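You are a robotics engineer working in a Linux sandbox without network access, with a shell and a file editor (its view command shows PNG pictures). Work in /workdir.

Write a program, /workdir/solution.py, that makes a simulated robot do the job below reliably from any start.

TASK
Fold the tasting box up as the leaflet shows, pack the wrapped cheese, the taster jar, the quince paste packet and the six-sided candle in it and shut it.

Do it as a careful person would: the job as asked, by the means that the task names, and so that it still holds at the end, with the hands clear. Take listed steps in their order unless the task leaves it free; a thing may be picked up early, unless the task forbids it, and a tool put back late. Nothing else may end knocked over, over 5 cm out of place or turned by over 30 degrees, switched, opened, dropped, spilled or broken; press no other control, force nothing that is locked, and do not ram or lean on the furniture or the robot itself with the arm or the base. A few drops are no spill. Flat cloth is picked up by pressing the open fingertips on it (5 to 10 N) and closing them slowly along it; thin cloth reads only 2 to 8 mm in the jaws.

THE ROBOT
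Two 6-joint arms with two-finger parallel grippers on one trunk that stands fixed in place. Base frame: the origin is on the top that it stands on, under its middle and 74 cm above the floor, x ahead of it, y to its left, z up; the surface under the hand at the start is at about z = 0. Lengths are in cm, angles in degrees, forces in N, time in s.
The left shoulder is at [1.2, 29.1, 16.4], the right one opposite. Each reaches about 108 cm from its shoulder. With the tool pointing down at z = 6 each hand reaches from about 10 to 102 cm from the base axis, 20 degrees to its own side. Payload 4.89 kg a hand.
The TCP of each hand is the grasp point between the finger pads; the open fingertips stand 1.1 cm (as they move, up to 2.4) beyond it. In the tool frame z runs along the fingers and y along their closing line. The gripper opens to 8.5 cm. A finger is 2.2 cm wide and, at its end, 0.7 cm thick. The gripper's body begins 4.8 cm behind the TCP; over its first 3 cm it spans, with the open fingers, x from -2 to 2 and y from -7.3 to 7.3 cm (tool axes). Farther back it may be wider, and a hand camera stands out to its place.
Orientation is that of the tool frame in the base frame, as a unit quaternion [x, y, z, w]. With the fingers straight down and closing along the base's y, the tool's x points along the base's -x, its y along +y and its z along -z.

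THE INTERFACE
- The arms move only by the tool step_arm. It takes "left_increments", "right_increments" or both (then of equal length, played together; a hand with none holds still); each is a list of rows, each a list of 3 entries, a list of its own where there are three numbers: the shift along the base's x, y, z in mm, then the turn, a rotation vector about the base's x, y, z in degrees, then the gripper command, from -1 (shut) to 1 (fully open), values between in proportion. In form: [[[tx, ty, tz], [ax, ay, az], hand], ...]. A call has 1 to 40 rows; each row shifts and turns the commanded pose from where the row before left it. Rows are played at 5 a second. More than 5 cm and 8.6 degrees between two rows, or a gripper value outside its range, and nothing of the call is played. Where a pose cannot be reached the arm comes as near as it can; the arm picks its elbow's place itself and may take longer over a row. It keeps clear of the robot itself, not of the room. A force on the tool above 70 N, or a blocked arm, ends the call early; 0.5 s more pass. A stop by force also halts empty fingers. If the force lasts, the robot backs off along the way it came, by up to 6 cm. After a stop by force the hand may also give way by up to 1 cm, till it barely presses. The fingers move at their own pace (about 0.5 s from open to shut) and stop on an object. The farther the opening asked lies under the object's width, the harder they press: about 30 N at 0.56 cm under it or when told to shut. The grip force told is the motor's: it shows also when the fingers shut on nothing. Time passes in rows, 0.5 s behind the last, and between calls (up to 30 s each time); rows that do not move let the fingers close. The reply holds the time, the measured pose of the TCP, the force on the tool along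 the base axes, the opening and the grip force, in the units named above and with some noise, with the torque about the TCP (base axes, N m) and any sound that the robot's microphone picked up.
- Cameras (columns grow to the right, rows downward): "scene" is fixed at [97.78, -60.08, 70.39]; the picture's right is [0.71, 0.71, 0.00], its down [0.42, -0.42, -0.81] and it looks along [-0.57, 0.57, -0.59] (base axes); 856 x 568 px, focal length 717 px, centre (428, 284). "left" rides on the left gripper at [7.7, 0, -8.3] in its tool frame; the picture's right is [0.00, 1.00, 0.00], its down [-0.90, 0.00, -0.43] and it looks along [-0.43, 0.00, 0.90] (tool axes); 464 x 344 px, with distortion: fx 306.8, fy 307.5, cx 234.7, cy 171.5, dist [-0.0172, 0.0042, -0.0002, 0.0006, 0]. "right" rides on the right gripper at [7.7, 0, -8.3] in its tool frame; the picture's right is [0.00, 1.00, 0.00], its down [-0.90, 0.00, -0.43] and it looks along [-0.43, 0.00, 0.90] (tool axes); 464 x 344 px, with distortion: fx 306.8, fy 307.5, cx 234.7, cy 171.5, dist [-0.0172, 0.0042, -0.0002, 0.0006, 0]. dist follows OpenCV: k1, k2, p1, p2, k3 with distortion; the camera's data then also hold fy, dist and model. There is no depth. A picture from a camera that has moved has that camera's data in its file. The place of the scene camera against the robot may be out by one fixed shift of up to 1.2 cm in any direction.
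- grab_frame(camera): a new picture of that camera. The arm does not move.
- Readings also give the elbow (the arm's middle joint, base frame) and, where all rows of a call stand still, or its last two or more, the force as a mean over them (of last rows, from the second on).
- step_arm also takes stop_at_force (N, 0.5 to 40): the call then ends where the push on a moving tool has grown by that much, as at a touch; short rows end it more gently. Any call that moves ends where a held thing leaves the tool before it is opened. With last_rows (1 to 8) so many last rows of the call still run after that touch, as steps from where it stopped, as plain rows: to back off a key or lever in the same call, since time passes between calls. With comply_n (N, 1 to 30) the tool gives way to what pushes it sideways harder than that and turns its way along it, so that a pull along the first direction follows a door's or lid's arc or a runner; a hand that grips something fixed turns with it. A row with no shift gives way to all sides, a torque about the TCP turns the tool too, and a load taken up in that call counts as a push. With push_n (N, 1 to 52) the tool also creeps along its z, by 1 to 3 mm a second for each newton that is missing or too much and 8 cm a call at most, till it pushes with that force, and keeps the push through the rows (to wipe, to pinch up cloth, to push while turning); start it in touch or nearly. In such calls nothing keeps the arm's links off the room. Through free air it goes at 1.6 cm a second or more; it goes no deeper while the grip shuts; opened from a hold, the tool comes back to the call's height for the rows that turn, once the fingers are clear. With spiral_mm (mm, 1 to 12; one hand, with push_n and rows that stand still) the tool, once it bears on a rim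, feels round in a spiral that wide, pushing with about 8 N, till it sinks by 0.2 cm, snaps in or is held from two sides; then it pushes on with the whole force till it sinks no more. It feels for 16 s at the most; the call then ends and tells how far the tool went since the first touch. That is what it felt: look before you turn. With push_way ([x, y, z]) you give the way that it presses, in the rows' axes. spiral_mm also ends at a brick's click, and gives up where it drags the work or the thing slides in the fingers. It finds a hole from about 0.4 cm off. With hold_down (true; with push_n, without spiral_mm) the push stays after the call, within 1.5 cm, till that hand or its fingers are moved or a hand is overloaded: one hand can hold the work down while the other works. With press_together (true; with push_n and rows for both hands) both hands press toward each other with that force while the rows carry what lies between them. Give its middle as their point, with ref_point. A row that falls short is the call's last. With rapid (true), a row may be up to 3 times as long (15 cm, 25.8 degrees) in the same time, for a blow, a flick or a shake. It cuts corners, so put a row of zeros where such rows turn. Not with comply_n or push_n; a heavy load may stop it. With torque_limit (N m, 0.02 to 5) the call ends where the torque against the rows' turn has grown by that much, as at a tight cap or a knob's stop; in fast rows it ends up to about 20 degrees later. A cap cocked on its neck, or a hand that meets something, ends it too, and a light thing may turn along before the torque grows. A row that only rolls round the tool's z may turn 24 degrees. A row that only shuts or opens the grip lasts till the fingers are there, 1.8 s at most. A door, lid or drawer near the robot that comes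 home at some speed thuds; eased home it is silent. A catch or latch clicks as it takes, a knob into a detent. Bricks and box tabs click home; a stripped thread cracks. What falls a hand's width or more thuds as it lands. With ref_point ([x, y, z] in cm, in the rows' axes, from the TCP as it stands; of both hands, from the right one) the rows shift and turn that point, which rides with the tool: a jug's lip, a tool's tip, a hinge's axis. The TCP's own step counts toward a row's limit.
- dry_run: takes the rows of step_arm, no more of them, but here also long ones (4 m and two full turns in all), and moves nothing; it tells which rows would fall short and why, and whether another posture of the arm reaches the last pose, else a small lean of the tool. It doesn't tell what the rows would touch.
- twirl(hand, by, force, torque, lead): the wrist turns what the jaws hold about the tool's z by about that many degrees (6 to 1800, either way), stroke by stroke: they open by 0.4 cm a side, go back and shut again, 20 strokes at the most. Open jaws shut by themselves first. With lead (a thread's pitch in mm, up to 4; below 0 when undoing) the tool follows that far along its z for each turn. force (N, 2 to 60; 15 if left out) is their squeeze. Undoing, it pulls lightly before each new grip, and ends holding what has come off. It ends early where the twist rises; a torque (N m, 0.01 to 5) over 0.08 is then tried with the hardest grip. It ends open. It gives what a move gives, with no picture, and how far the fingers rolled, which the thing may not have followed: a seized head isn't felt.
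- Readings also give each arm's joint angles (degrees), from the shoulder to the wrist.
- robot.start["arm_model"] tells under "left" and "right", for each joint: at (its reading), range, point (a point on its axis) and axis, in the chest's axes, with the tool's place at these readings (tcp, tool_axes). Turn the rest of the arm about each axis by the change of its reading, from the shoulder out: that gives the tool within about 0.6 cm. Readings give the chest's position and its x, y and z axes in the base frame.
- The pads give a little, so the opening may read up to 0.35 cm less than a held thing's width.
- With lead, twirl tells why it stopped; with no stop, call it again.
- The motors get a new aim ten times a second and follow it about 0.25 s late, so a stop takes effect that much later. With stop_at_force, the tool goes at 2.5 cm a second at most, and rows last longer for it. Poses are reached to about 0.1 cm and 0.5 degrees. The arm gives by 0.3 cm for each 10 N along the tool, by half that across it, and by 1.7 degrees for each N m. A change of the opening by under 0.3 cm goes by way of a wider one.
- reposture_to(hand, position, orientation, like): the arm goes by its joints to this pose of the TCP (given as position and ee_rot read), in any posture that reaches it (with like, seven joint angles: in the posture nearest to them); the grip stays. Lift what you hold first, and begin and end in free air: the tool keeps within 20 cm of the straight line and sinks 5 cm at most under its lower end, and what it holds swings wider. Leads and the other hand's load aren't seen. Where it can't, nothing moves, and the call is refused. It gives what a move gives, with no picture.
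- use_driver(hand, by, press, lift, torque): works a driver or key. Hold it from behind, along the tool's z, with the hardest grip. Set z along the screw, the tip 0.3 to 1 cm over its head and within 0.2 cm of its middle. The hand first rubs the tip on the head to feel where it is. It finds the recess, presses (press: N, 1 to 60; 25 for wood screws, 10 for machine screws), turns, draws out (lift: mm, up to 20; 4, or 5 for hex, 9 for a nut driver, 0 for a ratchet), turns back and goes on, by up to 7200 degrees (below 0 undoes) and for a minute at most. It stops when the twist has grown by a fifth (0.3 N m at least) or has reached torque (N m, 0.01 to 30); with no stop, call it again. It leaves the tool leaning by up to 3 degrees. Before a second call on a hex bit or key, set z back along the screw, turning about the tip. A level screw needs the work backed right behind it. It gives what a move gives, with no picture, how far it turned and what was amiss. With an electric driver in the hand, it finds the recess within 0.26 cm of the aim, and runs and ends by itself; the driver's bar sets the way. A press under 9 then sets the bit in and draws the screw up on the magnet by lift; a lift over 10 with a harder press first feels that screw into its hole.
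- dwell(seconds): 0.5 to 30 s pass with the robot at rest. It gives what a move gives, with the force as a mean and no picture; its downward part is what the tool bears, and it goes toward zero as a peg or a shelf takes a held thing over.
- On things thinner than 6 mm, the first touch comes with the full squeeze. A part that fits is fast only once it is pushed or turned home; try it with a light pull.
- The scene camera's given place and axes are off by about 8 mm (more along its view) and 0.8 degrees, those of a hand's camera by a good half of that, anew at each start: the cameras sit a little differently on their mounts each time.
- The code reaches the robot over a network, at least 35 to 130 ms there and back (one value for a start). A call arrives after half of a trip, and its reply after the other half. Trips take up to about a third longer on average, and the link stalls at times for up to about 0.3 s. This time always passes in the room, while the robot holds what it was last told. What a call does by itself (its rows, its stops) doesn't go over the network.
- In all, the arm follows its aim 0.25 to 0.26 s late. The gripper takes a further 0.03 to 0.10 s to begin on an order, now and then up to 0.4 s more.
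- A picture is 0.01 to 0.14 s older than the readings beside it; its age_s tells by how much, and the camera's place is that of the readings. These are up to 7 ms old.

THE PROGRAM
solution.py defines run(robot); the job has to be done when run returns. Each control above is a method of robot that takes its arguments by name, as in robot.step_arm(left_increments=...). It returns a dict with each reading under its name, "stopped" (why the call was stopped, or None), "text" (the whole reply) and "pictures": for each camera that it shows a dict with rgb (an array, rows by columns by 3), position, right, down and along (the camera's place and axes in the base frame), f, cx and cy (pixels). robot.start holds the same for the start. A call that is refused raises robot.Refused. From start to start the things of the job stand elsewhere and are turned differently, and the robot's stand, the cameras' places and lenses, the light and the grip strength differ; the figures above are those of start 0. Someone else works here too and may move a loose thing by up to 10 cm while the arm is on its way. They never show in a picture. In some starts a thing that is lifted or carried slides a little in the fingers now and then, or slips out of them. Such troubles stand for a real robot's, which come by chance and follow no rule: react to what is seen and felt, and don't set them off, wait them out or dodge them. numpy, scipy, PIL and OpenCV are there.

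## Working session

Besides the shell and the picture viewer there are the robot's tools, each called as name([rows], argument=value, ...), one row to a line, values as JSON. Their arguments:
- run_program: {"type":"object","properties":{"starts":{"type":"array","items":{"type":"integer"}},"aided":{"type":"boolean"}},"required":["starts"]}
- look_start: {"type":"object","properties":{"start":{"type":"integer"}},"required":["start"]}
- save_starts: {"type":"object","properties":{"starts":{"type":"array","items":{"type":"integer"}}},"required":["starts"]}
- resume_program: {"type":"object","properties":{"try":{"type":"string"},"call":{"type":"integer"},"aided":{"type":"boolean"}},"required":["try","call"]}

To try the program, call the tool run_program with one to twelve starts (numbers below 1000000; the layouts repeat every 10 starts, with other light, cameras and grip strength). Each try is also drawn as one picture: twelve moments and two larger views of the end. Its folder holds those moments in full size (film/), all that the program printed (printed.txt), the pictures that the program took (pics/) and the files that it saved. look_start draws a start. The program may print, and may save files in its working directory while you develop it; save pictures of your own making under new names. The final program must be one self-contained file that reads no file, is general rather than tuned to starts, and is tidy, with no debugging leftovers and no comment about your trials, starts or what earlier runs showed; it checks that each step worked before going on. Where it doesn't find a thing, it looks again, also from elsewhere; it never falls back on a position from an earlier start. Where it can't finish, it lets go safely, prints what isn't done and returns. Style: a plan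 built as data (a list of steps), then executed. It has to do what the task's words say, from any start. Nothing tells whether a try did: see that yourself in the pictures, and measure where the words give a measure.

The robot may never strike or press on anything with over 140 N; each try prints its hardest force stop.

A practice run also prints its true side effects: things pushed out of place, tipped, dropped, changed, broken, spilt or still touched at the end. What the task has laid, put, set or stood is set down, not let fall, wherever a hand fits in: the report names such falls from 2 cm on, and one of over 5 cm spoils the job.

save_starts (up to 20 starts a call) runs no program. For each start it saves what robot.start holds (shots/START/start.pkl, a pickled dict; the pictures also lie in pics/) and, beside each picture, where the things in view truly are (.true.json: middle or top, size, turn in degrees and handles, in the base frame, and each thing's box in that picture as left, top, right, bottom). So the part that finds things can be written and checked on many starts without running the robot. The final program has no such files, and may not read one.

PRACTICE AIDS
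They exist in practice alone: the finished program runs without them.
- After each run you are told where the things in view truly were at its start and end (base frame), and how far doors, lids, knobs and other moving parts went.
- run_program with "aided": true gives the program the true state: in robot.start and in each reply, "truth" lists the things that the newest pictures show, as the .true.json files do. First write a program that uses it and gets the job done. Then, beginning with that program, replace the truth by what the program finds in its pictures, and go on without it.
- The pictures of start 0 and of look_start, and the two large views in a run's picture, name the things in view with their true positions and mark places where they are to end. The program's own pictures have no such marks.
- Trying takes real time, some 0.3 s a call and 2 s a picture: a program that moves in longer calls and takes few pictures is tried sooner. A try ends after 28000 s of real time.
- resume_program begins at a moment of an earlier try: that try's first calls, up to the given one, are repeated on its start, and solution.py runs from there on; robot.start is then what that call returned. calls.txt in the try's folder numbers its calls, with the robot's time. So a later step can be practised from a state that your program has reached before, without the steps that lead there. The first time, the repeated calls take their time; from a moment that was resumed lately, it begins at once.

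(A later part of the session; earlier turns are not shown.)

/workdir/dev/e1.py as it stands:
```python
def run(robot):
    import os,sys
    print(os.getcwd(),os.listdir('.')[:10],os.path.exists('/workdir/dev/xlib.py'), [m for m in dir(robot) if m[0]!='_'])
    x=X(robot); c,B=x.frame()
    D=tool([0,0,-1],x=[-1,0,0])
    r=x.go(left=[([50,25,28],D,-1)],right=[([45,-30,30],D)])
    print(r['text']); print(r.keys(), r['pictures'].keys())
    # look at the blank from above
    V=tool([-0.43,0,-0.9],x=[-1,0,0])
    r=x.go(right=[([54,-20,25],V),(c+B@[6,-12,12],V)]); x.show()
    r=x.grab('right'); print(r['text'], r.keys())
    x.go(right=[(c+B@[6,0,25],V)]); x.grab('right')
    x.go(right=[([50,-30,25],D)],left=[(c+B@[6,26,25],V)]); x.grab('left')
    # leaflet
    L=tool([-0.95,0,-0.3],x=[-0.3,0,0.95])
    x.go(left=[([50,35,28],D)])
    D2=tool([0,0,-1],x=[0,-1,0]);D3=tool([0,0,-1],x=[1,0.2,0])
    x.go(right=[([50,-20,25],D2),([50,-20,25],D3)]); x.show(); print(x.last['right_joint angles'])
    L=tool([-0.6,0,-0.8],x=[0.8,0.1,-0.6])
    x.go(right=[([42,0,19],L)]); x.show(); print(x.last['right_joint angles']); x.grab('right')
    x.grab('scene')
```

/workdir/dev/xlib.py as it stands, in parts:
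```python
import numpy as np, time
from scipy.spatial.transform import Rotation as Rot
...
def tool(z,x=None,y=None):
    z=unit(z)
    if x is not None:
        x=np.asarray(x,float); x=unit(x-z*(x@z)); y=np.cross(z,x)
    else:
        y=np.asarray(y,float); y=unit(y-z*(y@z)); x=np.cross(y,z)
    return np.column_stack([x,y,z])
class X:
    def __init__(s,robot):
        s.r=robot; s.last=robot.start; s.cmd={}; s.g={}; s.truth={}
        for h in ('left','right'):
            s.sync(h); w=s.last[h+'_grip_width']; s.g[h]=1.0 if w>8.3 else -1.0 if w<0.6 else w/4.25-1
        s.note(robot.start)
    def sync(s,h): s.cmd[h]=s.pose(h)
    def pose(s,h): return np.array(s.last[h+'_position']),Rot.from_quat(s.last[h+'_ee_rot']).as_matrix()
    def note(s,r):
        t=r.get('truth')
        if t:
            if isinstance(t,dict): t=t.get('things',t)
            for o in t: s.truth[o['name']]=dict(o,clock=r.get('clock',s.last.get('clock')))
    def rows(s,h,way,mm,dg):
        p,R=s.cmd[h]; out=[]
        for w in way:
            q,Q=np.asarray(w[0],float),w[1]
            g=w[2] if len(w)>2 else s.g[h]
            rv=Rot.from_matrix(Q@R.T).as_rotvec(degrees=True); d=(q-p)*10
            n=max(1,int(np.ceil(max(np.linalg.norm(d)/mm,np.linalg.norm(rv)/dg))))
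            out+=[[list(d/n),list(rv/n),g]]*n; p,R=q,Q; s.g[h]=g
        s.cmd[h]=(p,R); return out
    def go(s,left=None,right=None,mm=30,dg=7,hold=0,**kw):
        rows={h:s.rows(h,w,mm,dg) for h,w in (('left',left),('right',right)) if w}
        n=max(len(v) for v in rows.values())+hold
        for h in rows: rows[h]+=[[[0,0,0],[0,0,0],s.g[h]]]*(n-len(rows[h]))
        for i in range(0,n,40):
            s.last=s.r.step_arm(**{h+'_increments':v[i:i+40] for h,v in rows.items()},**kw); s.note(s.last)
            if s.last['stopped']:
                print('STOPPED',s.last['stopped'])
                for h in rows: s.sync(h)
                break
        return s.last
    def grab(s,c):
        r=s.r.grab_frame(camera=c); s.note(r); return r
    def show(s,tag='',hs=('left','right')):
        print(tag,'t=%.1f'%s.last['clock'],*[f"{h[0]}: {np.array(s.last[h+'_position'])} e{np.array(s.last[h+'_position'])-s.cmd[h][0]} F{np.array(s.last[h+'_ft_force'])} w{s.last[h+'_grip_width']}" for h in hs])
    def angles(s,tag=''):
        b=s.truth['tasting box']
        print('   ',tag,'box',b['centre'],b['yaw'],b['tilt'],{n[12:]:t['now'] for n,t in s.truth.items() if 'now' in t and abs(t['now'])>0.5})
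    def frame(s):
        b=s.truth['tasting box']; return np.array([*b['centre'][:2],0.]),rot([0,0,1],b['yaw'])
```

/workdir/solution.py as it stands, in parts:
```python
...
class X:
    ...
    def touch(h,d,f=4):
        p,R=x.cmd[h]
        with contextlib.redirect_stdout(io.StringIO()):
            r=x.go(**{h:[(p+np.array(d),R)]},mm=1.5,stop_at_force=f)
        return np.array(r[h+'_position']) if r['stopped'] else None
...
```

run_program(starts=[1], aided=true)

```text
start 1: the program ran to its end; ended at 218 s after 95 calls; force stops 0; side effects: tasting box is still touched; picture: runs/004_start1/film.png
truly, at the start (base frame, cm): tasting box middle [52.5, -8.8, 0.2], turned 4.0 degrees; wrapped cheese middle [42.9, -44.1, 1.4], turned -136.0 degrees; tasting box inside top [52.5, -8.7, 0.3], turned 4.0 degrees; taster jar middle [34.4, -40.1, 1.6], turned -14.0 degrees; quince paste packet middle [45.2, -35.8, 1.2], turned 4.0 degrees; six-sided candle middle [39.9, 36.2, 1.3], turned 111.0 degrees; tasting box back wall middle [51.6, 3.5, 0.2], turned to -0.0 degrees (shut 90.0, open 0.0); tasting box left back ear middle [39.8, 2.5, 0.2], turned to 0.0 degrees (shut 90.0, open 0.0); tasting box left side middle [40.7, -9.7, 0.2], turned to 0.0 degrees (shut 90.0, open 0.0); tasting box right back ear middle [63.4, 4.2, 0.2], turned to 0.0 degrees (shut 90.0, open 0.0); tasting box lid middle [50.8, 15.2, 0.2], turned to 0.0 degrees (shut 90.0, open 0.0); tasting box right side middle [64.3, -8.0, 0.2], turned to -0.0 degrees (shut 90.0, open 0.0); tasting box left lid wing middle [40.0, 14.8, 0.2], turned to 0.0 degrees (shut 90.0, open 0.0); tasting box front wall middle [53.4, -21.1, 0.2], turned to -0.0 degrees (shut 90.0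, open 0.0); tasting box left front ear middle [41.6, -21.9, 0.2], turned to -0.0 degrees (shut 90.0, open 0.0); tasting box wall top middle [53.6, -24.1, 0.2], turned to -0.0 degrees (shut 90.0, open 0.0)
truly, at the end (base frame, cm): tasting box middle [51.7, -8.7, 0.2], turned 0.0 degrees; wrapped cheese middle [42.9, -44.1, 1.4], turned -136.0 degrees; tasting box inside top [51.7, -8.6, 0.3], turned 0.0 degrees; taster jar middle [34.4, -40.1, 1.6], turned -14.0 degrees; quince paste packet middle [45.2, -35.8, 1.2], turned 4.0 degrees; tasting box back wall middle [51.7, 3.6, 0.2], turned to 0.2 degrees (shut 90.0, open 0.0); tasting box right side middle [63.5, -8.8, 0.6], turned to 9.6 degrees (shut 90.0, open 0.0); tasting box right front ear middle [63.5, -21.0, 0.6], turned to -0.0 degrees (shut 90.0, open 0.0); tasting box right back ear middle [63.5, 3.5, 0.6], turned to 1.1 degrees (shut 90.0, open 0.0); tasting box left back ear middle [39.9, 3.5, 0.2], turned to 1.1 degrees (shut 90.0, open 0.0); tasting box left side middle [39.9, -8.7, 0.2], turned to 0.5 degrees (shut 90.0, open 0.0); tasting box front wall middle [51.7, -21.1, 0.2], turned to 0.3 degrees (shut 90.0, open 0.0); tasting box lid middle [51.8, 15.4, 0.2], turned to -0.2 degrees (shut 90.0, open 0.0); tasting box wall top middle [51.7, -24.0, 0.2], turned to -0.1 degrees (shut 90.0, open 0.0); tasting box right lid wing middle [62.5, 15.7, 0.2], turned to -0.0 degrees (shut 90.0, open 0.0); tasting box inner wall middle [51.7, -27.0, 0.2], turned to -0.1 degrees (shut 90.0, open 0.0)
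truly, parts that move: tasting box back wall turns from 90 (shut) to 0 (open) degrees: -0 at the start, -0 to 3.6 on the way, 0.2 at the end; tasting box left back ear turns from 90 (shut) to 0 (open) degrees: 0 at the start, 0 to 3.4 on the way, 1.1 at the end; tasting box left side turns from 90 (shut) to 0 (open) degrees: 0 at the start, 0 to 0.5 on the way, 0.5 at the end; tasting box right back ear turns from 90 (shut) to 0 (open) degrees: 0 at the start, 0 to 2.1 on the way, 1.1 at the end; tasting box lid turns from 90 (shut) to 0 (open) degrees: 0 at the start, -0.3 to 0 on the way, -0.2 at the end; tasting box right side turns from 90 (shut) to 0 (open) degrees: -0 at the start, -0 to 35.2 on the way, 9.6 at the end; tasting box left lid wing turns from 90 (shut) to 0 (open) degrees: 0 at the start, 0 to 0 on the way, 0 at the end; tasting box front wall turns from 90 (shut) to 0 (open) degrees: -0 at the start, -0 to 0.4 on the way, 0.3 at the end
1.3, 'right side': 14.3}
    released box [51.8, -8.7, 0.2] 1.0 0 {'left back ear': 1.3, 'right back ear': 1.3, 'right side': 10.1}
a30 t=132.9 r: [ 67.63 -12.87   4.  ] e[ 0.21 -0.1   0.72] F[ 4.8 -3.3 -2.4] w0.02
    held box [51.7, -8.7, 0.7] 1.0 4 {'back wall': 3.6, 'left back ear': 3.4, 'right back ear': 2.1, 'right side': 22.0}
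    released box [51.7, -8.7, 0.2] 1.0 0 {'left back ear': 1.3, 'right back ear': 1.3, 'right side': 11.4}
a45 t=138.8 r: [ 67.04 -12.87   4.95] e[ 0.12 -0.07  0.73] F[ 3.2 -2.  -2.8] w0.02
    held box [51.7, -8.7, 0.7] 0.0 3 {'back wall': 3.1, 'left back ear': 2.9, 'right back ear': 1.4, 'right side': 35.2}
    released box [51.6, -8.7, 0.2] 0.0 0 {'left back ear': 1.2, 'right back ear': 1.2, 'right side': 2.8}
a60 t=145.8 r: [ 66.27 -12.82   5.79] e[0.07 0.03 0.8 ] F[0.3 0.1 0.2] w0.02
    held box [51.7, -8.7, 0.2] 0.0 0 {'left back ear': 1.2, 'right back ear': 1.2, 'right side': 10.1}
    released box [51.7, -8.7, 0.2] 0.0 0 {'left back ear': 1.2, 'right back ear': 1.2, 'right side': 2.4}
a90 t=154.6 r: [ 64.34 -12.98   6.62] e[0.05 0.01 0.77] F[-0.3 -0.2 -0.1] w0.02
    held box [51.7, -8.7, 0.2] 0.0 0 {'left back ear': 1.2, 'right back ear': 1.2, 'right side': 9.5}
    released box [51.7, -8.7, 0.2] 0.0 0 {'left back ear': 1.2, 'right back ear': 1.2, 'right side': 9.5}
    10s box [51.7, -8.7, 0.2] 0.0 0 {'left back ear': 1.2, 'right back ear': 1.2, 'right side': 9.5}
    10s box [51.7, -8.7, 0.2] 0.0 0 {'left back ear': 1.1, 'right back ear': 1.2, 'right side': 9.5}
    10s box [51.7, -8.7, 0.2] 0.0 0 {'left back ear': 1.1, 'right back ear': 1.2, 'right side': 9.6}
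a110 t=195.7 r: [ 63.01 -13.05   6.59] e[0.13 0.04 0.76] F[-0.5  0.4  0. ] w0.02
    held box [51.7, -8.7, 0.2] 0.0 0 {'left back ear': 1.1, 'right back ear': 1.2, 'right side': 9.6}
    released box [51.7, -8.7, 0.2] 0.0 0 {'left back ear': 1.1, 'right back ear': 1.1, 'right side': 9.6}
a130 t=204.9 r: [ 61.65 -13.21   6.17] e[ 0.08 -0.03  0.84] F[ 0.3 -0.3 -0.3] w0.02
    held box [51.7, -8.7, 0.2] 0.0 0 {'left back ear': 1.1, 'right back ear': 1.1, 'right side': 9.6}
    released box [51.7, -8.7, 0.2] 0.0 0 {'left back ear': 1.1, 'right back ear': 1.1, 'right side': 9.6}
a150 t=214.2 r: [ 60.6  -13.23   5.24] e[0.09 0.02 0.83] F[-0.2 -0.9 -0.3] w0.02
    held box [51.7, -8.7, 0.2] 0.0 0 {'left back ear': 1.1, 'right back ear': 1.1, 'right side': 9.6}
    released box [51.7, -8.7, 0.2] 0.0 0 {'left back ear': 1.1, 'right back ear': 1.1, 'right side': 9.6}
```

```bash
cd /workdir; head -34 runs/004_start1/printed.txt | cut -c1-220
```

```text
tip [ 57.04 -47.95   2.38]
side -x 0.15 [ 65.27 -47.73   2.17] [-0.3, -0.1, 0.6]
side -x 0.3 [ 65.26 -47.74   2.12] [0.7, -0.1, -0.6]
side -x 0.6 [ 65.25 -47.6    1.78] [0.4, 0.3, 0.6]
side -x 1 [ 65.28 -47.45   1.35] [1.6, 0.5, -0.4]
side -x 1.5 [ 65.25 -47.35   0.91] [1.6, -0.1, -0.5]
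side -x 2 [ 65.26 -47.27   0.38] [0.4, -0.2, -1.1]
side -x 3 [ 65.27 -47.17  -0.58] [1.1, -0.6, 0.0]
side -x 4 [ 65.24 -47.09  -1.48] [0.4, -0.5, 0.6]
side -x 5 [ 65.41 -47.02  -1.55] [2.6, 0.4, 2.7]
side -x 6 [ 65.62 -46.89  -2.13] [0.7, 0.0, -0.1]
back 0.15 None [0.4, -0.7, -0.6]
back 0.3 None [0.1, 0.1, 0.0]
back 0.6 None [-0.8, 0.3, 0.2]
back 1 None [-1.0, 0.2, 0.6]
back 1.5 [ 63.98 -46.91   2.38] [-0.3, 0.6, 0.3]
back 2 [ 65.26 -47.97   0.32] [0.5, -0.4, -0.1]
back 3 [ 65.29 -47.95  -0.66] [0.8, -0.6, -0.6]
back 4 [ 65.36 -48.    -1.45] [0.0, 0.7, -0.7]
back 5 [ 67.03 -48.04  -2.36] [1.1, -0.1, 0.4]
back 6 [ 68.03 -48.07  -3.55] [0.0, -0.4, -0.5]
press t=113.8 l: [52.06 -1.51  2.88] e[0.   0.01 0.46] F[-1.6  0.1 12.2] w0.0 r: [ 69.49 -47.9    8.33] e[-0.04  0.1  -0.07] F[-0.2  0.3 -0.5] w0.02
 t=120.6 l: [52.07 -1.51  2.88] e[0.01 0.01 0.46] F[-2.4  0.9 12.2] w0.0 r: [ 75.53 -12.17   7.2 ] e[ 0.05  0.04 -0.1 ] F[ 0.8  0.8 -0.2] w0.02
[12.3, 52.1, 0.0, 51.7, 87.2, 87.8, 8.1]
 t=123.8 l: [52.07 -1.51  2.88] e[0.01 0.01 0.46] F[-2.2  1.2 12.3] w0.0 r: [ 74.55 -12.26   1.53] e[0.06 0.01 0.83] F[-0.8  0.3  1.3] w0.02
[10.7, 82.1, 0.0, 2.0, 43.1, 82.7, -73.0]
 t=125.7 l: [51.98 -1.5   2.83] e[-0.08  0.02  0.41] F[-4.7  1.7 11.5] w0.0 r: [ 68.84 -12.75   1.32] e[ 0.13 -0.07  0.82] F[5.  0.  0.4] w0.02
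     box [52.3, -8.8, 0.2] 3.0 0 {'right side': 3.0}
a15 t=128.3 r: [ 67.9  -12.92   3.01] e[ 0.24 -0.17  0.76] F[ 7.1 -5.3 -3.1] w0.02
    held box [51.8, -8.7, 0.5] 1.0 2 {'back wall': 2.3, 'left back ear': 2.2, 'right back ear': 1.3, 'right side': 14.3}
    released box [51.8, -8.7, 0.2] 1.0 0 {'left back ear': 1.3, 'right back ear': 1.3, 'right side': 10.1}
a30 t=132.9 r: [ 67.63 -12.87   4.  ] e[ 0.21 -0.1   0.72] F[ 4.8 -3.3 -2.4] w0.02
    held box [51.7, -8.7, 0.7] 1.0 4 {'back wall': 3.6, 'left back ear': 3.4, 'right back ear': 2.1, 'right side': 22.0}
    released box [51.7, -8.7, 0.2] 1.0 0 {'left back ear': 1.3, 'right back ear': 1.3, 'right side': 11.4}
```

View /workdir/runs/004_start1/film.png

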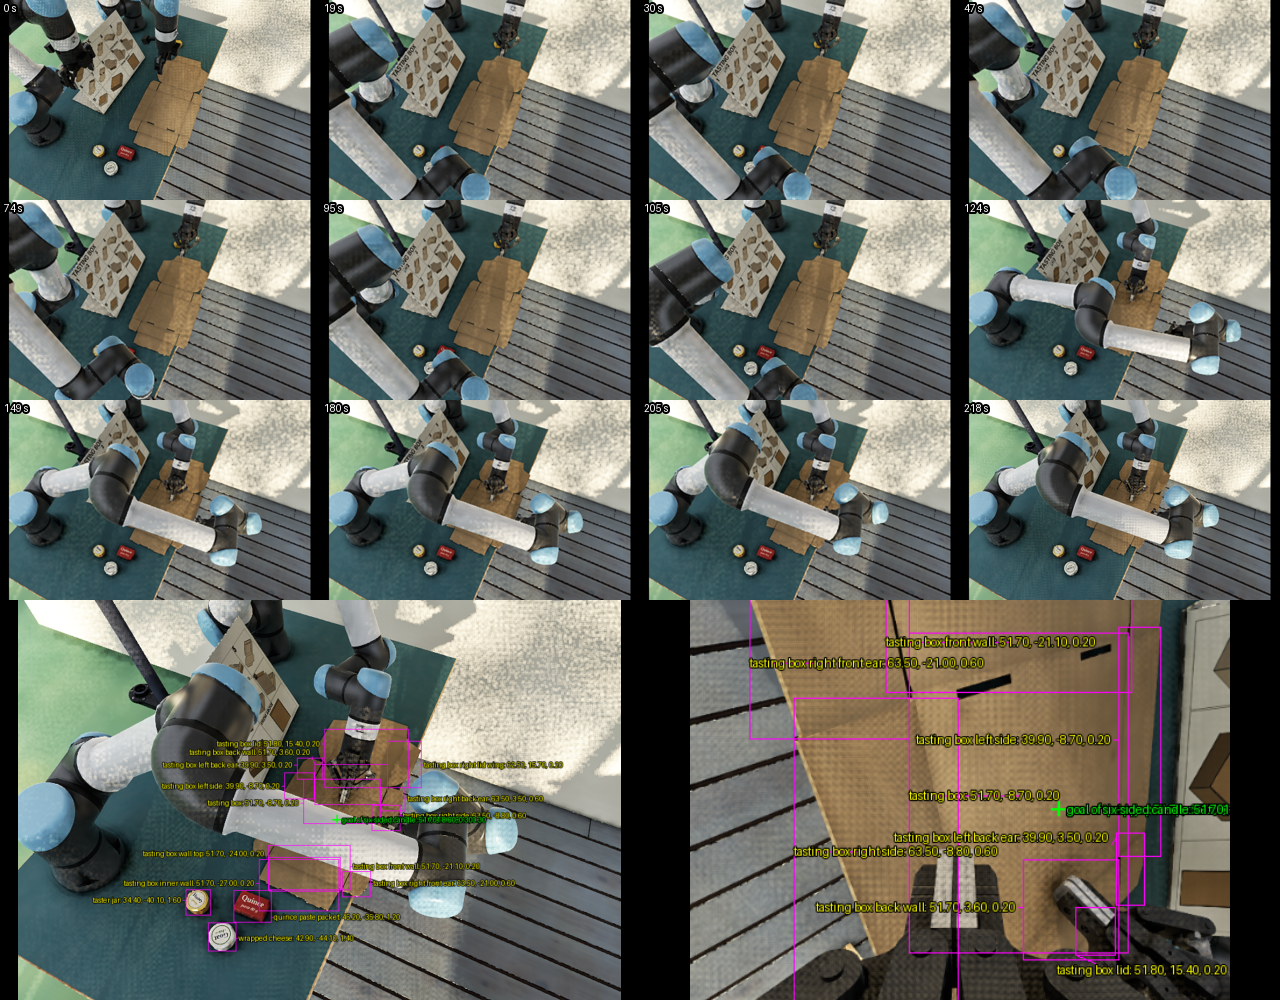

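```bash
cd /workdir
cat > dev/kin.py <<'E'
LIM=np.array([[-170,170],[-95,112],[2,164],[-66,273],[-170,170],[-175,175]],float)
def ik(h,p,R,flip=False):
    m=np.array([1,1 if h=='left' else -1,1]); z=R[:,2]*m; x=R[:,0]*m
    W=np.asarray(p)*m-24.2*z-[6,42,16.39]; d=np.hypot(W[0],W[1])
    if d<13.5: return None
    q1=-(np.arctan2(W[1],W[0])+np.arcsin(13.4/d)); e=np.array([np.cos(q1),-np.sin(q1),0]); n=np.array([np.sin(q1),np.cos(q1),0])
    q6=np.arccos(np.clip(-z@n,-1,1))*(-1 if flip else 1); w=(z+np.cos(q6)*n)/np.sin(q6); a=np.arctan2(-w@e,-w[2])
    u=np.cos(a)*e-np.sin(a)*np.array([0,0,1.]); V=W-10*u; r,hh=V@e,V[2]
    c=(r*r+hh*hh-42.5**2-39.2**2)/(2*42.5*39.2)
    if abs(c)>1: return None
    q4=np.arccos(c); q2=np.arctan2(r,hh)-np.arctan2(39.2*np.sin(q4),42.5+39.2*np.cos(q4))
    q7=np.arctan2(np.cross(-u,x)@-z,-u@x)
    q=np.degrees([q1,q2,q4,q2+q4-a,q6,q7]); q[3]=(q[3]+66)%360-66
    return q
def margin(q): return -99 if q is None else float(min((q-LIM[:,0]).min(),(LIM[:,1]-q).min()))
E
python3 - <<'E'
import re
s=open('/workdir/dev/xlib.py').read()
s=s.replace("class X:",open('/workdir/dev/kin.py').read()+"class X:")
s=s.replace("            rv=Rot.from_matrix(Q@R.T)","            if margin(ik(h,q,Q))<3: print('!!LIMIT',h,q,ik(h,q,Q))\n            rv=Rot.from_matrix(Q@R.T)")
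s=s.replace("""            if s.last['stopped']:
                print('STOPPED',s.last['stopped'])
""","""            ex=[l for l in s.last['text'].split('\\n') if not re.match(r'(clock|left_|right_|chest|left joints|right joints|stopped)',l)]
            if ex: print('TEXT',[e[:300] for e in ex])
            if s.last['stopped']:
                if 'as much as was asked' not in s.last['stopped']: print('STOPPED',s.last['stopped'][:200])
""").replace("import numpy as np, time","import numpy as np, time, re")
s+='''    def touch(s,h,d,f=4,mm=2):
        p,R=s.cmd[h]; r=s.go(**{h:[(p+np.array(d),R)]},mm=mm,stop_at_force=f); return bool(r['stopped'])
    def shift(s,h,d,**kw):
        p,R=s.cmd[h]; return s.go(**{h:[(p+np.array(d),R)]},**kw)
def tiplen(w): return 2.38-1.28*(w/8.5)**2.5
'''
open('/workdir/dev/xlib.py','w').write(s)
E
python3 - <<'E'
exec(open('/workdir/dev/xlib.py').read())
print(ik('left',[52.07,-1.52,2.88],Rot.from_quat([0.652,0.698,-0.201,0.215]).as_matrix()),'[19.2, 30.2, 0.0, 116.7, 161.9, 58.7, -62.7]')
print(ik('right',[52.02,-44.13,24.62],Rot.from_quat([0,1,0,0]).as_matrix()),'[-19.5, -5.2, 0.0, 109.8, 104.6, 90.0, -19.5]')
E
cat > dev/e4.py <<'E'
def run(robot):
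    x=X(robot); c,B=x.frame()
    def P(tip,z,xd,g=-1):
        R=B@tool(z,x=xd); return (c+B@np.array(tip,float)-2.38*R[:,2],R,g)
    zl=[0,-np.sin(.6),-np.cos(.6)]; dn=[0,0,-1]
    x.go(left=[P([5,16,22],zl,[0,1,0])],right=[P([10,-22,25],dn,[-1,0,0])])
    x.go(left=[P([6,4,2],zl,[0,1,0])]); x.touch('left',[0,0,-3]); x.shift('left',[0,0,-.5],hold=3); x.show('press')
    x.grab('scene')
    # narrow side of the closed fingers (tool -x face looks inward), leaning along the hinge
    lean=np.radians(20); zr=[0,np.sin(lean),-np.cos(lean)]; xr=[1,0,0]
    xr=[-1,0,0]
    low=0.7*np.sin(lean)
    def arc(a,r,dz=-.1): return [9.12+r*np.cos(np.radians(a))+1.1,-4,0.15+r*np.sin(np.radians(a))+dz+low]
    x.go(right=[P(arc(0,6.2,8),zr,xr),P(arc(0,6.2),zr,xr)],hold=2); x.show('near'); x.sync('right')
    x.go(right=[P(arc(0,6.2),zr,xr)],hold=2); x.show('near')
    for r in (5.6,5.5,5.4,5.3):
        x.go(right=[P(arc(0,r),zr,xr)],mm=3,hold=3); x.show(f'r{r}',['right'])
    for a in (5,10,20,30,45):
        x.go(right=[P(arc(a,5.3,-.1-a/45),zr,xr)],mm=3,hold=3); x.show(f'a{a}',['right']); x.angles()
    x.grab('scene'); x.angles()
    x.go(right=[P(arc(0,6.5,1),zr,xr)],mm=6,hold=3); x.angles('released')
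    x.go(right=[P(arc(0,6.5),zr,xr)],mm=6,hold=3); x.angles('released')
    for a in (60,75,90,110,130,150,165):
        s,k=np.sin(np.radians(a)),np.cos(np.radians(a))
        way=[arc(0,5.5),arc(0,3.5,.8)]
        if a<=90: way+=[[9.12+1.1+.15/s+(2*k/s),-4,2.15+low]]; way=way[:1]+[[9.12+1.1+5,-4,1.],[9.12+1.1+4,-4,2.15+low]]+way[2:]
        else:
            way+=[[9.12+1.1+.3,-4,2.15+low]]
            way+=[[9.12+5.4*np.cos(np.radians(b))+1.1+.15,-4,low+.15+5.4*np.sin(np.radians(b))-.7] for b in range(90,min(a,120)+1,10)]
            way+=[[9.12+4*np.cos(np.radians(b))-1.1+1.1*2*0,-4,low+.35+4*np.sin(np.radians(b))+1.1*abs(np.tan(np.radians(b)))*0] for b in range(130,a+1,5)] if 0 else []
        if a>110: break
        x.go(right=[P(w,zr,xr) for w in way],mm=6,hold=4); x.show(f'a{a}',['right']); x.angles('held')
        x.go(right=[P(w,zr,xr) for w in way[::-1]],mm=6,hold=2); x.angles('released')
    for k in range(2): x.note(robot.dwell(seconds=15)); x.angles('15s')
    x.grab('scene')
E
cat dev/xlib.py dev/e4.py > solution.py
```

```text
[ 19.22  30.21 116.63 161.8   58.82 -62.68] [19.2, 30.2, 0.0, 116.7, 161.9, 58.7, -62.7]
[-19.56  -5.2  109.82 104.62  90.   -19.56] [-19.5, -5.2, 0.0, 109.8, 104.6, 90.0, -19.5]
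```

run_program(starts=[5], aided=true)

```text
start 5: the program ran to its end; ended at 96 s after 30 calls; force stops 0; side effects: tasting box is still touched; picture: runs/005_start5/film.png
truly, at the start (base frame, cm): tasting box middle [48.5, -5.1, 0.2], turned 3.0 degrees; wrapped cheese middle [56.2, -30.7, 1.4], turned 122.0 degrees; tasting box inside top [48.5, -4.9, 0.3], turned 3.0 degrees; taster jar middle [33.1, -33.2, 1.6], turned -99.0 degrees; quince paste packet middle [25.3, -18.0, 1.2], turned -149.0 degrees; six-sided candle middle [61.3, 30.1, 1.3], turned 149.0 degrees; tasting box right front ear middle [61.0, -16.6, 0.2], turned to -0.0 degrees (shut 90.0, open 0.0); tasting box inner wall middle [49.6, -23.3, 0.2], turned to -0.0 degrees (shut 90.0, open 0.0); tasting box wall top middle [49.4, -20.4, 0.2], turned to -0.0 degrees (shut 90.0, open 0.0); tasting box front wall middle [49.2, -17.4, 0.2], turned to -0.0 degrees (shut 90.0, open 0.0); tasting box right lid wing middle [57.8, 20.0, 0.2], turned to 0.0 degrees (shut 90.0, open 0.0); tasting box lid middle [47.1, 19.0, 0.2], turned to 0.0 degrees (shut 90.0, open 0.0); tasting box right back ear middle [59.6, 7.8, 0.2], turned to 0.0 degrees (shut 90.0, open 0.0); tasting box back wall middle [47.8, 7.2, 0.2], turned to -0.0 degrees (shut 90.0, open 0.0); tasting box right side middle [60.3, -4.4, 0.2], turned to 0.0 degrees (shut 90.0, open 0.0); tasting box lid flap middle [46.4, 30.3, 0.2], turned to 0.0 degrees (shut 90.0, open 0.0)
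truly, at the end (base frame, cm): tasting box middle [48.4, -5.0, 0.2], turned 2.0 degrees; wrapped cheese middle [56.2, -30.7, 1.4], turned 122.0 degrees; tasting box inside top [48.4, -4.9, 0.3], turned 2.0 degrees; taster jar middle [33.1, -33.2, 1.6], turned -99.0 degrees; six-sided candle middle [61.3, 30.1, 1.3], turned 149.0 degrees; tasting box right side middle [60.2, -4.5, 0.2], turned to 1.0 degrees (shut 90.0, open 0.0); tasting box right front ear middle [60.7, -16.8, 0.2], turned to -0.0 degrees (shut 90.0, open 0.0); tasting box right back ear middle [59.7, 7.7, 0.2], turned to 0.0 degrees (shut 90.0, open 0.0); tasting box back wall middle [47.9, 7.3, 0.2], turned to 0.1 degrees (shut 90.0, open 0.0); tasting box front wall middle [49.0, -17.3, 0.2], turned to -0.0 degrees (shut 90.0, open 0.0); tasting box left side middle [36.6, -5.5, 0.2], turned to 0.0 degrees (shut 90.0, open 0.0); tasting box wall top middle [49.1, -20.3, 0.2], turned to -0.0 degrees (shut 90.0, open 0.0); tasting box left back ear middle [36.1, 6.7, 0.2], turned to 0.0 degrees (shut 90.0, open 0.0); tasting box lid middle [47.4, 19.1, 0.2], turned to -0.1 degrees (shut 90.0, open 0.0); tasting box right lid wing middle [58.2, 19.9, 0.2], turned to 0.0 degrees (shut 90.0, open 0.0); tasting box inner wall middle [49.2, -23.3, 0.2], turned to -0.0 degrees (shut 90.0, open 0.0)
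truly, parts that move: tasting box right front ear turns from 90 (shut) to 0 (open) degrees: -0 at the start, -0 to -0 on the way, -0 at the end; tasting box inner wall turns from 90 (shut) to 0 (open) degrees: -0 at the start, -0 to -0 on the way, -0 at the end; tasting box wall top turns from 90 (shut) to 0 (open) degrees: -0 at the start, -0 to -0 on the way, -0 at the end; tasting box front wall turns from 90 (shut) to 0 (open) degrees: -0 at the start, -0 to -0 on the way, -0 at the end; tasting box right lid wing turns from 90 (shut) to 0 (open) degrees: 0 at the start, 0 to 0 on the way, 0 at the end; tasting box lid turns from 90 (shut) to 0 (open) degrees: 0 at the start, -0.1 to 0 on the way, -0.1 at the end; tasting box right back ear turns from 90 (shut) to 0 (open) degrees: 0 at the start, 0 to 0 on the way, 0 at the end; tasting box back wall turns from 90 (shut) to 0 (open) degrees: -0 at the start, -0 to 0.1 on the way, 0.1 at the end
press t=9.0 l: [54.16  0.67  2.83] e[0.01 0.01 0.46] F[-3.   0.6 11. ] w0.0 r: [ 59.54 -26.49  27.3 ] e[-0.1   0.06 -0.08] F[-0.1 -1.3 -0.1] w0.01
near t=12.5 l: [54.16  0.67  2.83] e[0.01 0.01 0.46] F[-2.5 -0.4 11.5] w0.0 r: [65.01 -8.98  2.37] e[-0.14  0.07 -0.16] F[ 0.4  0.2 -0.2] w0.01
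near t=13.7 l: [54.16  0.67  2.83] e[0.01 0.01 0.46] F[-4.   0.1 11.7] w0.0 r: [65.19 -9.08  2.6 ] e[ 0.04 -0.03  0.07] F[ 0.  -0.2 -0.1] w0.01
r5.6 t=15.4 r: [64.62 -9.14  2.59] e[ 0.07 -0.06  0.06] F[ 0.   0.3 -0.6] w0.01
r5.5 t=16.8 r: [64.51 -9.17  2.63] e[ 0.06 -0.09  0.1 ] F[ 0.2  0.3 -0.8] w0.01
r5.4 t=18.2 r: [64.36 -9.18  2.61] e[ 0.01 -0.09  0.08] F[-0.4 -0.2  0.2] w0.01
r5.3 t=19.6 r: [64.36 -9.18  2.61] e[ 0.11 -0.08  0.08] F[-0.3  0.  -0.5] w0.01
a5 t=21.2 r: [64.29 -9.14  3.01] e[ 0.06 -0.04  0.13] F[-0.7 -0.4 -0.2] w0.01
     box [48.5, -5.1, 0.2] 3.0 0 {'right side': 1.3}
a10 t=22.8 r: [64.26 -9.19  3.37] e[ 0.09 -0.09  0.15] F[-0.6  0.6 -0.3] w0.01
     box [48.5, -5.1, 0.2] 3.0 0 {'right side': 1.3}
a20 t=24.6 r: [63.93 -9.22  3.96] e[-0.   -0.11  0.07] F[-0.2 -0.1  0.4] w0.01
     box [48.5, -5.1, 0.2] 3.0 0 {'right side': 1.3}
a30 t=26.4 r: [63.61 -9.22  4.6 ] e[ 0.07 -0.09  0.09] F[-0.2  0.3 -0.5] w0.01
     box [48.5, -5.1, 0.2] 3.0 0 {'right side': 1.3}
a45 t=28.4 r: [62.74 -9.22  5.39] e[ 0.04 -0.04  0.12] F[-0.7  0.2  1.2] w0.01
     box [48.5, -5.1, 0.2] 3.0 0 {'right side': 1.3}
     box [48.5, -5.1, 0.2] 3.0 0 {'right side': 1.3}
    released box [48.5, -5.1, 0.2] 3.0 0 {'right side': 1.3}
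    released box [48.5, -5.1, 0.2] 3.0 0 {'right side': 1.3}
a60 t=36.2 r: [60.35 -9.41  4.7 ] e[ 0.07 -0.11  0.07] F[ 0.9 -0.1 -0.6] w0.01
    held box [48.5, -5.1, 0.2] 3.0 0 {'right side': 1.3}
    released box [48.5, -5.1, 0.2] 3.0 0 {'right side': 1.3}
a75 t=43.2 r: [59.7  -9.41  4.77] e[ 0.05 -0.07  0.14] F[ 0.6 -0.1  0.1] w0.01
    held box [48.5, -5.1, 0.2] 3.0 0 {'right side': 1.3}
    released box [48.5, -5.1, 0.2] 3.0 0 {'right side': 1.3}
a90 t=50.6 r: [59.18 -9.45  4.77] e[ 0.07 -0.09  0.14] F[0.  0.  0.3] w0.01
    held box [48.5, -5.1, 0.2] 3.0 0 {'right side': 1.3}
    released box [48.6, -5.1, 0.2] 3.0 0 {'right side': 1.2}
a110 t=59.6 r: [57.32 -9.59  7.13] e[ 0.06 -0.13  0.13] F[-0.3 -0.8 -0.4] w0.01
    held box [48.4, -5.0, 0.2] 2.0 0 {'right side': 1.0}
    released box [48.4, -5.0, 0.2] 2.0 0 {'right side': 1.0}
    15s box [48.4, -5.0, 0.2] 2.0 0 {'right side': 1.0}
    15s box [48.4, -5.0, 0.2] 2.0 0 {'right side': 1.0}
```

```bash
cd /workdir; cat > dev/e4.py <<'E'
def run(robot):
    x=X(robot); c,B=x.frame()
    def P(tip,z,xd,g=-1):
        R=B@tool(z,x=xd); return (c+B@np.array(tip,float)-2.38*R[:,2],R,g)
    def tip(h):
        p,R=x.pose(h); return (p+2.38*R[:,2]-c)@B
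    zl=[0,-np.sin(.6),-np.cos(.6)]; dn=[0,0,-1]
    x.go(left=[P([5,16,22],zl,[0,1,0])],right=[P([10,-22,25],dn,[-1,0,0])])
    x.go(left=[P([6,2,2],zl,[0,1,0])]); x.touch('left',[0,0,-3]); x.shift('left',[0,0,-.9],hold=3); x.show('press')
    x.grab('scene')
    lean=np.radians(20); zr=[0,np.sin(lean),-np.cos(lean)]; xr=[-1,0,0]
    low=0.7*np.sin(lean)
    x.go(right=[P([16.4,-4,8],zr,xr),P([16.4,-4,low+.05],zr,xr)],hold=2); print(tip('right'))
    x.touch('right',B@[-2,0,0],f=3); print('edge',tip('right')); x.show('',['right'])
    for k in range(8):
        x.go(right=[(x.cmd['right'][0]+[0,0,.25],x.cmd['right'][1])],mm=1,push_n=4,push_way=list(B@[-1,0,0]),hold=3); x.sync('right'); print(tip('right'),x.last['right_ft_force']); x.angles()
    x.grab('scene')
    def flat(a,h=2.):
        s,k=np.sin(np.radians(a)),np.cos(np.radians(a)); return [9.12+1.1+.15/s+(h*k/s),-4,h+.15+low]
    def over(b): return [9.12+5.2*np.cos(np.radians(b))+1.1+.15,-4,low+.15+5.2*np.sin(np.radians(b))-.7]
    x.go(right=[P([16.4,-4,1],zr,xr)],mm=6,hold=2); x.angles('released')
    for a in (45,60,75,90,110,130,150):
        way=[[16.4,-4,low+.1],[14.5,-4,low+.3]]+[[9.12+1.1+.15+3.5*np.cos(np.radians(b)),-4,low+.15+3.5*np.sin(np.radians(b))] for b in range(10,min(a,90)+1,5)]
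        if a>90: way+=[over(b) for b in range(90,a+1,5)]
        x.go(right=[P(w,zr,xr) for w in way],mm=6,hold=4); x.show(f'a{a}',['right']); x.angles('held')
        x.go(right=[P(w,zr,xr) for w in way[::-1]],mm=6,hold=2); x.angles('released')
    for k in range(2): x.note(robot.dwell(seconds=15)); x.angles('15s')
    x.grab('scene')
E
cat dev/xlib.py dev/e4.py > solution.py
```

```text
(no output)
```

run_program(starts=[5], aided=true)

```text
start 5: the program ran to its end; ended at 150 s after 35 calls; force stops 0; side effects: tasting box is still touched; picture: runs/006_start5/film.png
truly, at the start (base frame, cm): tasting box middle [48.5, -5.1, 0.2], turned 3.0 degrees; wrapped cheese middle [56.2, -30.7, 1.4], turned 122.0 degrees; tasting box inside top [48.5, -4.9, 0.3], turned 3.0 degrees; taster jar middle [33.1, -33.2, 1.6], turned -99.0 degrees; quince paste packet middle [25.3, -18.0, 1.2], turned -149.0 degrees; six-sided candle middle [61.3, 30.1, 1.3], turned 149.0 degrees; tasting box right front ear middle [61.0, -16.6, 0.2], turned to -0.0 degrees (shut 90.0, open 0.0); tasting box inner wall middle [49.6, -23.3, 0.2], turned to -0.0 degrees (shut 90.0, open 0.0); tasting box wall top middle [49.4, -20.4, 0.2], turned to -0.0 degrees (shut 90.0, open 0.0); tasting box front wall middle [49.2, -17.4, 0.2], turned to -0.0 degrees (shut 90.0, open 0.0); tasting box right lid wing middle [57.8, 20.0, 0.2], turned to 0.0 degrees (shut 90.0, open 0.0); tasting box lid middle [47.1, 19.0, 0.2], turned to 0.0 degrees (shut 90.0, open 0.0); tasting box right back ear middle [59.6, 7.8, 0.2], turned to 0.0 degrees (shut 90.0, open 0.0); tasting box back wall middle [47.8, 7.2, 0.2], turned to -0.0 degrees (shut 90.0, open 0.0); tasting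 box right side middle [60.3, -4.4, 0.2], turned to 0.0 degrees (shut 90.0, open 0.0); tasting box lid flap middle [46.4, 30.3, 0.2], turned to 0.0 degrees (shut 90.0, open 0.0)
truly, at the end (base frame, cm): tasting box middle [48.2, -5.0, 0.2], turned 2.0 degrees; wrapped cheese middle [56.2, -30.7, 1.4], turned 122.0 degrees; tasting box inside top [48.2, -4.8, 0.3], turned 2.0 degrees; taster jar middle [33.1, -33.2, 1.6], turned -99.0 degrees; six-sided candle middle [61.3, 30.1, 1.3], turned 149.0 degrees; tasting box right side middle [60.0, -4.5, 0.2], turned to 0.0 degrees (shut 90.0, open 0.0); tasting box right front ear middle [60.5, -16.8, 0.2], turned to 0.0 degrees (shut 90.0, open 0.0); tasting box right back ear middle [59.5, 7.7, 0.2], turned to 0.0 degrees (shut 90.0, open 0.0); tasting box back wall middle [47.7, 7.3, 0.2], turned to 0.0 degrees (shut 90.0, open 0.0); tasting box front wall middle [48.7, -17.3, 0.2], turned to 0.0 degrees (shut 90.0, open 0.0); tasting box left side middle [36.4, -5.5, 0.2], turned to 0.0 degrees (shut 90.0, open 0.0); tasting box wall top middle [48.9, -20.3, 0.2], turned to -0.0 degrees (shut 90.0, open 0.0); tasting box left back ear middle [35.9, 6.7, 0.2], turned to 0.0 degrees (shut 90.0, open 0.0); tasting box inner wall middle [49.0, -23.2, 0.2], turned to -0.0 degrees (shut 90.0, open 0.0); tasting box right lid wing middle [58.0, 19.9, 0.2], turned to 0.0 degrees (shut 90.0, open 0.0); tasting box lid middle [47.2, 19.1, 0.2], turned to -0.0 degrees (shut 90.0, open 0.0)
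truly, parts that move: tasting box right front ear turns from 90 (shut) to 0 (open) degrees: -0 at the start, -0 to -0 on the way, 0 at the end; tasting box inner wall turns from 90 (shut) to 0 (open) degrees: -0 at the start, -0 to -0 on the way, -0 at the end; tasting box wall top turns from 90 (shut) to 0 (open) degrees: -0 at the start, -0 to -0 on the way, -0 at the end; tasting box front wall turns from 90 (shut) to 0 (open) degrees: -0 at the start, -0 to -0 on the way, 0 at the end; tasting box right lid wing turns from 90 (shut) to 0 (open) degrees: 0 at the start, 0 to 0 on the way, 0 at the end; tasting box lid turns from 90 (shut) to 0 (open) degrees: 0 at the start, -0.1 to 0 on the way, -0 at the end; tasting box right back ear turns from 90 (shut) to 0 (open) degrees: 0 at the start, 0 to 0.1 on the way, 0 at the end; tasting box back wall turns from 90 (shut) to 0 (open) degrees: -0 at the start, -0 to 0.1 on the way, 0 at the end
press t=9.3 l: [54.32 -1.4   2.82] e[0.04 0.   0.85] F[-6.1  2.2 20. ] w0.0 r: [ 59.49 -26.54  27.26] e[-0.15  0.01 -0.12] F[ 0.4 -0.1  0.6] w0.01
[16.24 -3.95  0.2 ]
edge [15.59 -3.99  0.2 ]
 t=14.6 r: [64.32 -9.09  2.43] e[0. 0. 0.] F[ 0.  -0.2 -0.1] w0.01
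[15.26 -4.03  0.45] [0.8, 0.2, -0.5]
     box [48.3, -5.0, 0.2] 2.0 0 {}
[14.8  -4.03  0.71] [0.2, 0.3, -0.8]
     box [48.2, -5.0, 0.2] 2.0 0 {'right side': 0.6}
[14.11 -4.03  0.92] [-0.4, -0.2, 0.2]
     box [48.2, -5.0, 0.2] 2.0 0 {'right side': 0.6}
[13.46 -3.98  1.15] [-0.6, -0.3, 0.3]
     box [48.2, -5.0, 0.2] 2.0 0 {'right side': 0.6}
[12.84 -4.02  1.41] [0.0, 0.0, 0.3]
     box [48.2, -5.0, 0.2] 2.0 0 {'right side': 0.6}
[12.21 -3.98  1.64] [0.3, -0.6, -0.2]
     box [48.2, -5.0, 0.2] 2.0 0 {'right side': 0.6}
[11.57 -4.01  1.84] [-0.3, -0.4, -0.8]
     box [48.2, -5.0, 0.2] 2.0 0 {'right side': 0.6}
[10.96 -4.03  2.14] [0.5, -0.3, 0.4]
     box [48.2, -5.0, 0.2] 2.0 0 {'right side': 0.6}
    released box [48.2, -5.0, 0.2] 2.0 0 {'right side': 0.6}
a45 t=36.4 r: [61.52 -9.22  5.17] e[-0.06  0.02  0.07] F[-0.5 -0.3 -0.2] w0.01
    held box [48.2, -5.0, 0.2] 2.0 0 {'right side': 0.6}
    released box [48.2, -5.0, 0.2] 2.0 0 {'right side': 0.6}
a60 t=45.0 r: [60.75 -9.24  5.68] e[-0.11  0.03  0.02] F[ 0.  -0.7  0.7] w0.01
    held box [48.2, -5.0, 0.2] 2.0 0 {'right side': 0.6}
    released box [48.2, -5.0, 0.2] 2.0 0 {}
a75 t=54.8 r: [59.98 -9.31  6.06] e[-0.03  0.01  0.05] F[0.8 0.2 0. ] w0.01
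    held box [48.2, -5.0, 0.2] 2.0 0 {}
    released box [48.2, -5.0, 0.2] 2.0 0 {}
a90 t=65.8 r: [59.07 -9.32  6.16] e[-0.04  0.04  0.03] F[ 0.3  0.  -0.4] w0.01
    held box [48.2, -5.0, 0.2] 2.0 0 {}
    released box [48.2, -5.0, 0.2] 2.0 0 {}
a110 t=78.6 r: [57.29 -9.4   6.83] e[-0.04  0.06  0.02] F[ 0.3 -0.1  0.1] w0.01
    held box [48.2, -5.0, 0.2] 2.0 0 {}
    released box [48.2, -5.0, 0.2] 2.0 0 {}
a130 t=93.4 r: [55.7  -9.56  5.93] e[-0.07 -0.02  0.02] F[ 1.1 -0.7  0.3] w0.01
    held box [48.2, -5.0, 0.2] 2.0 0 {}
    released box [48.2, -5.0, 0.2] 2.0 0 {}
a150 t=110.4 r: [54.52 -9.58  4.59] e[-0.09  0.02  0.06] F[ 0.1 -0.3  0.6] w0.01
    held box [48.2, -5.0, 0.2] 2.0 0 {}
    released box [48.2, -5.0, 0.2] 2.0 0 {}
    15s box [48.2, -5.0, 0.2] 2.0 0 {}
    15s box [48.2, -5.0, 0.2] 2.0 0 {}
```

```bash
cd /workdir; cat > dev/e5.py <<'E'
def run(robot):
    x=X(robot); c,B=x.frame()
    def P(tip,z,xd,g=-1,L=2.38):
        R=B@tool(z,x=xd); return (c+B@np.array(tip,float)-L*R[:,2],R,g)
    def tcp(h): return (x.pose(h)[0]-c)@B
    zl=[.25,-np.sin(.7),-np.cos(.7)]; dn=[0,0,-1]
    x.go(left=[P([5,16,22],zl,[0,1,0])],right=[P([10,-22,25],dn,[-1,0,0])])
    x.go(left=[P([6,0,2],zl,[0,1,0])]); x.touch('left',[0,0,-3]); x.shift('left',[0,0,-1.2],hold=3); x.show('press')
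    x.grab('scene')
    def lean(d): return [-np.sin(np.radians(d)),0,-np.cos(np.radians(d))]
    for name,z,xd,g,off in (('pad',lean(5),[0,-1,0],1,-4.25),('side',dn,[-1,0,0],-1,1.1),('side4',lean(4),[-1,0,0],-1,1.1),('pad15',lean(15),[0,-1,0],1,-4.1)):
        for pre in (.1,.3):
            Y=-6
            x.go(right=[P([15+off,Y,5],z,xd,g),P([15+off,Y,1.2],z,xd,g)],hold=2)
            x.touch('right',[0,0,-3],f=3); x.shift('right',[0,0,.04]); p0=tcp('right')
            x.touch('right',B@[-2,0,0],f=3); print(name,pre,'table',p0,'edge',tcp('right'))
            x.shift('right',B@[-pre,0,0],hold=2); print('   pre',tcp('right'),x.last['right_ft_force'],x.last['right_grip_width'])
            for d in ([-.02,0,.4],[-.06,0,.4],[-.1,0,.4]):
                x.shift('right',B@d,mm=2,hold=2); print('   up',tcp('right'),x.last['right_ft_force'],x.truth['tasting box right side']['now'],x.truth['tasting box']['centre'])
            ok=x.truth['tasting box right side']['now']>6
            x.shift('right',B@[1.2,0,0],hold=2); x.angles('released')
            if ok: break
        if ok: break
    x.grab('right')
E
cat dev/xlib.py dev/e5.py > solution.py
```

```text
(no output)
```

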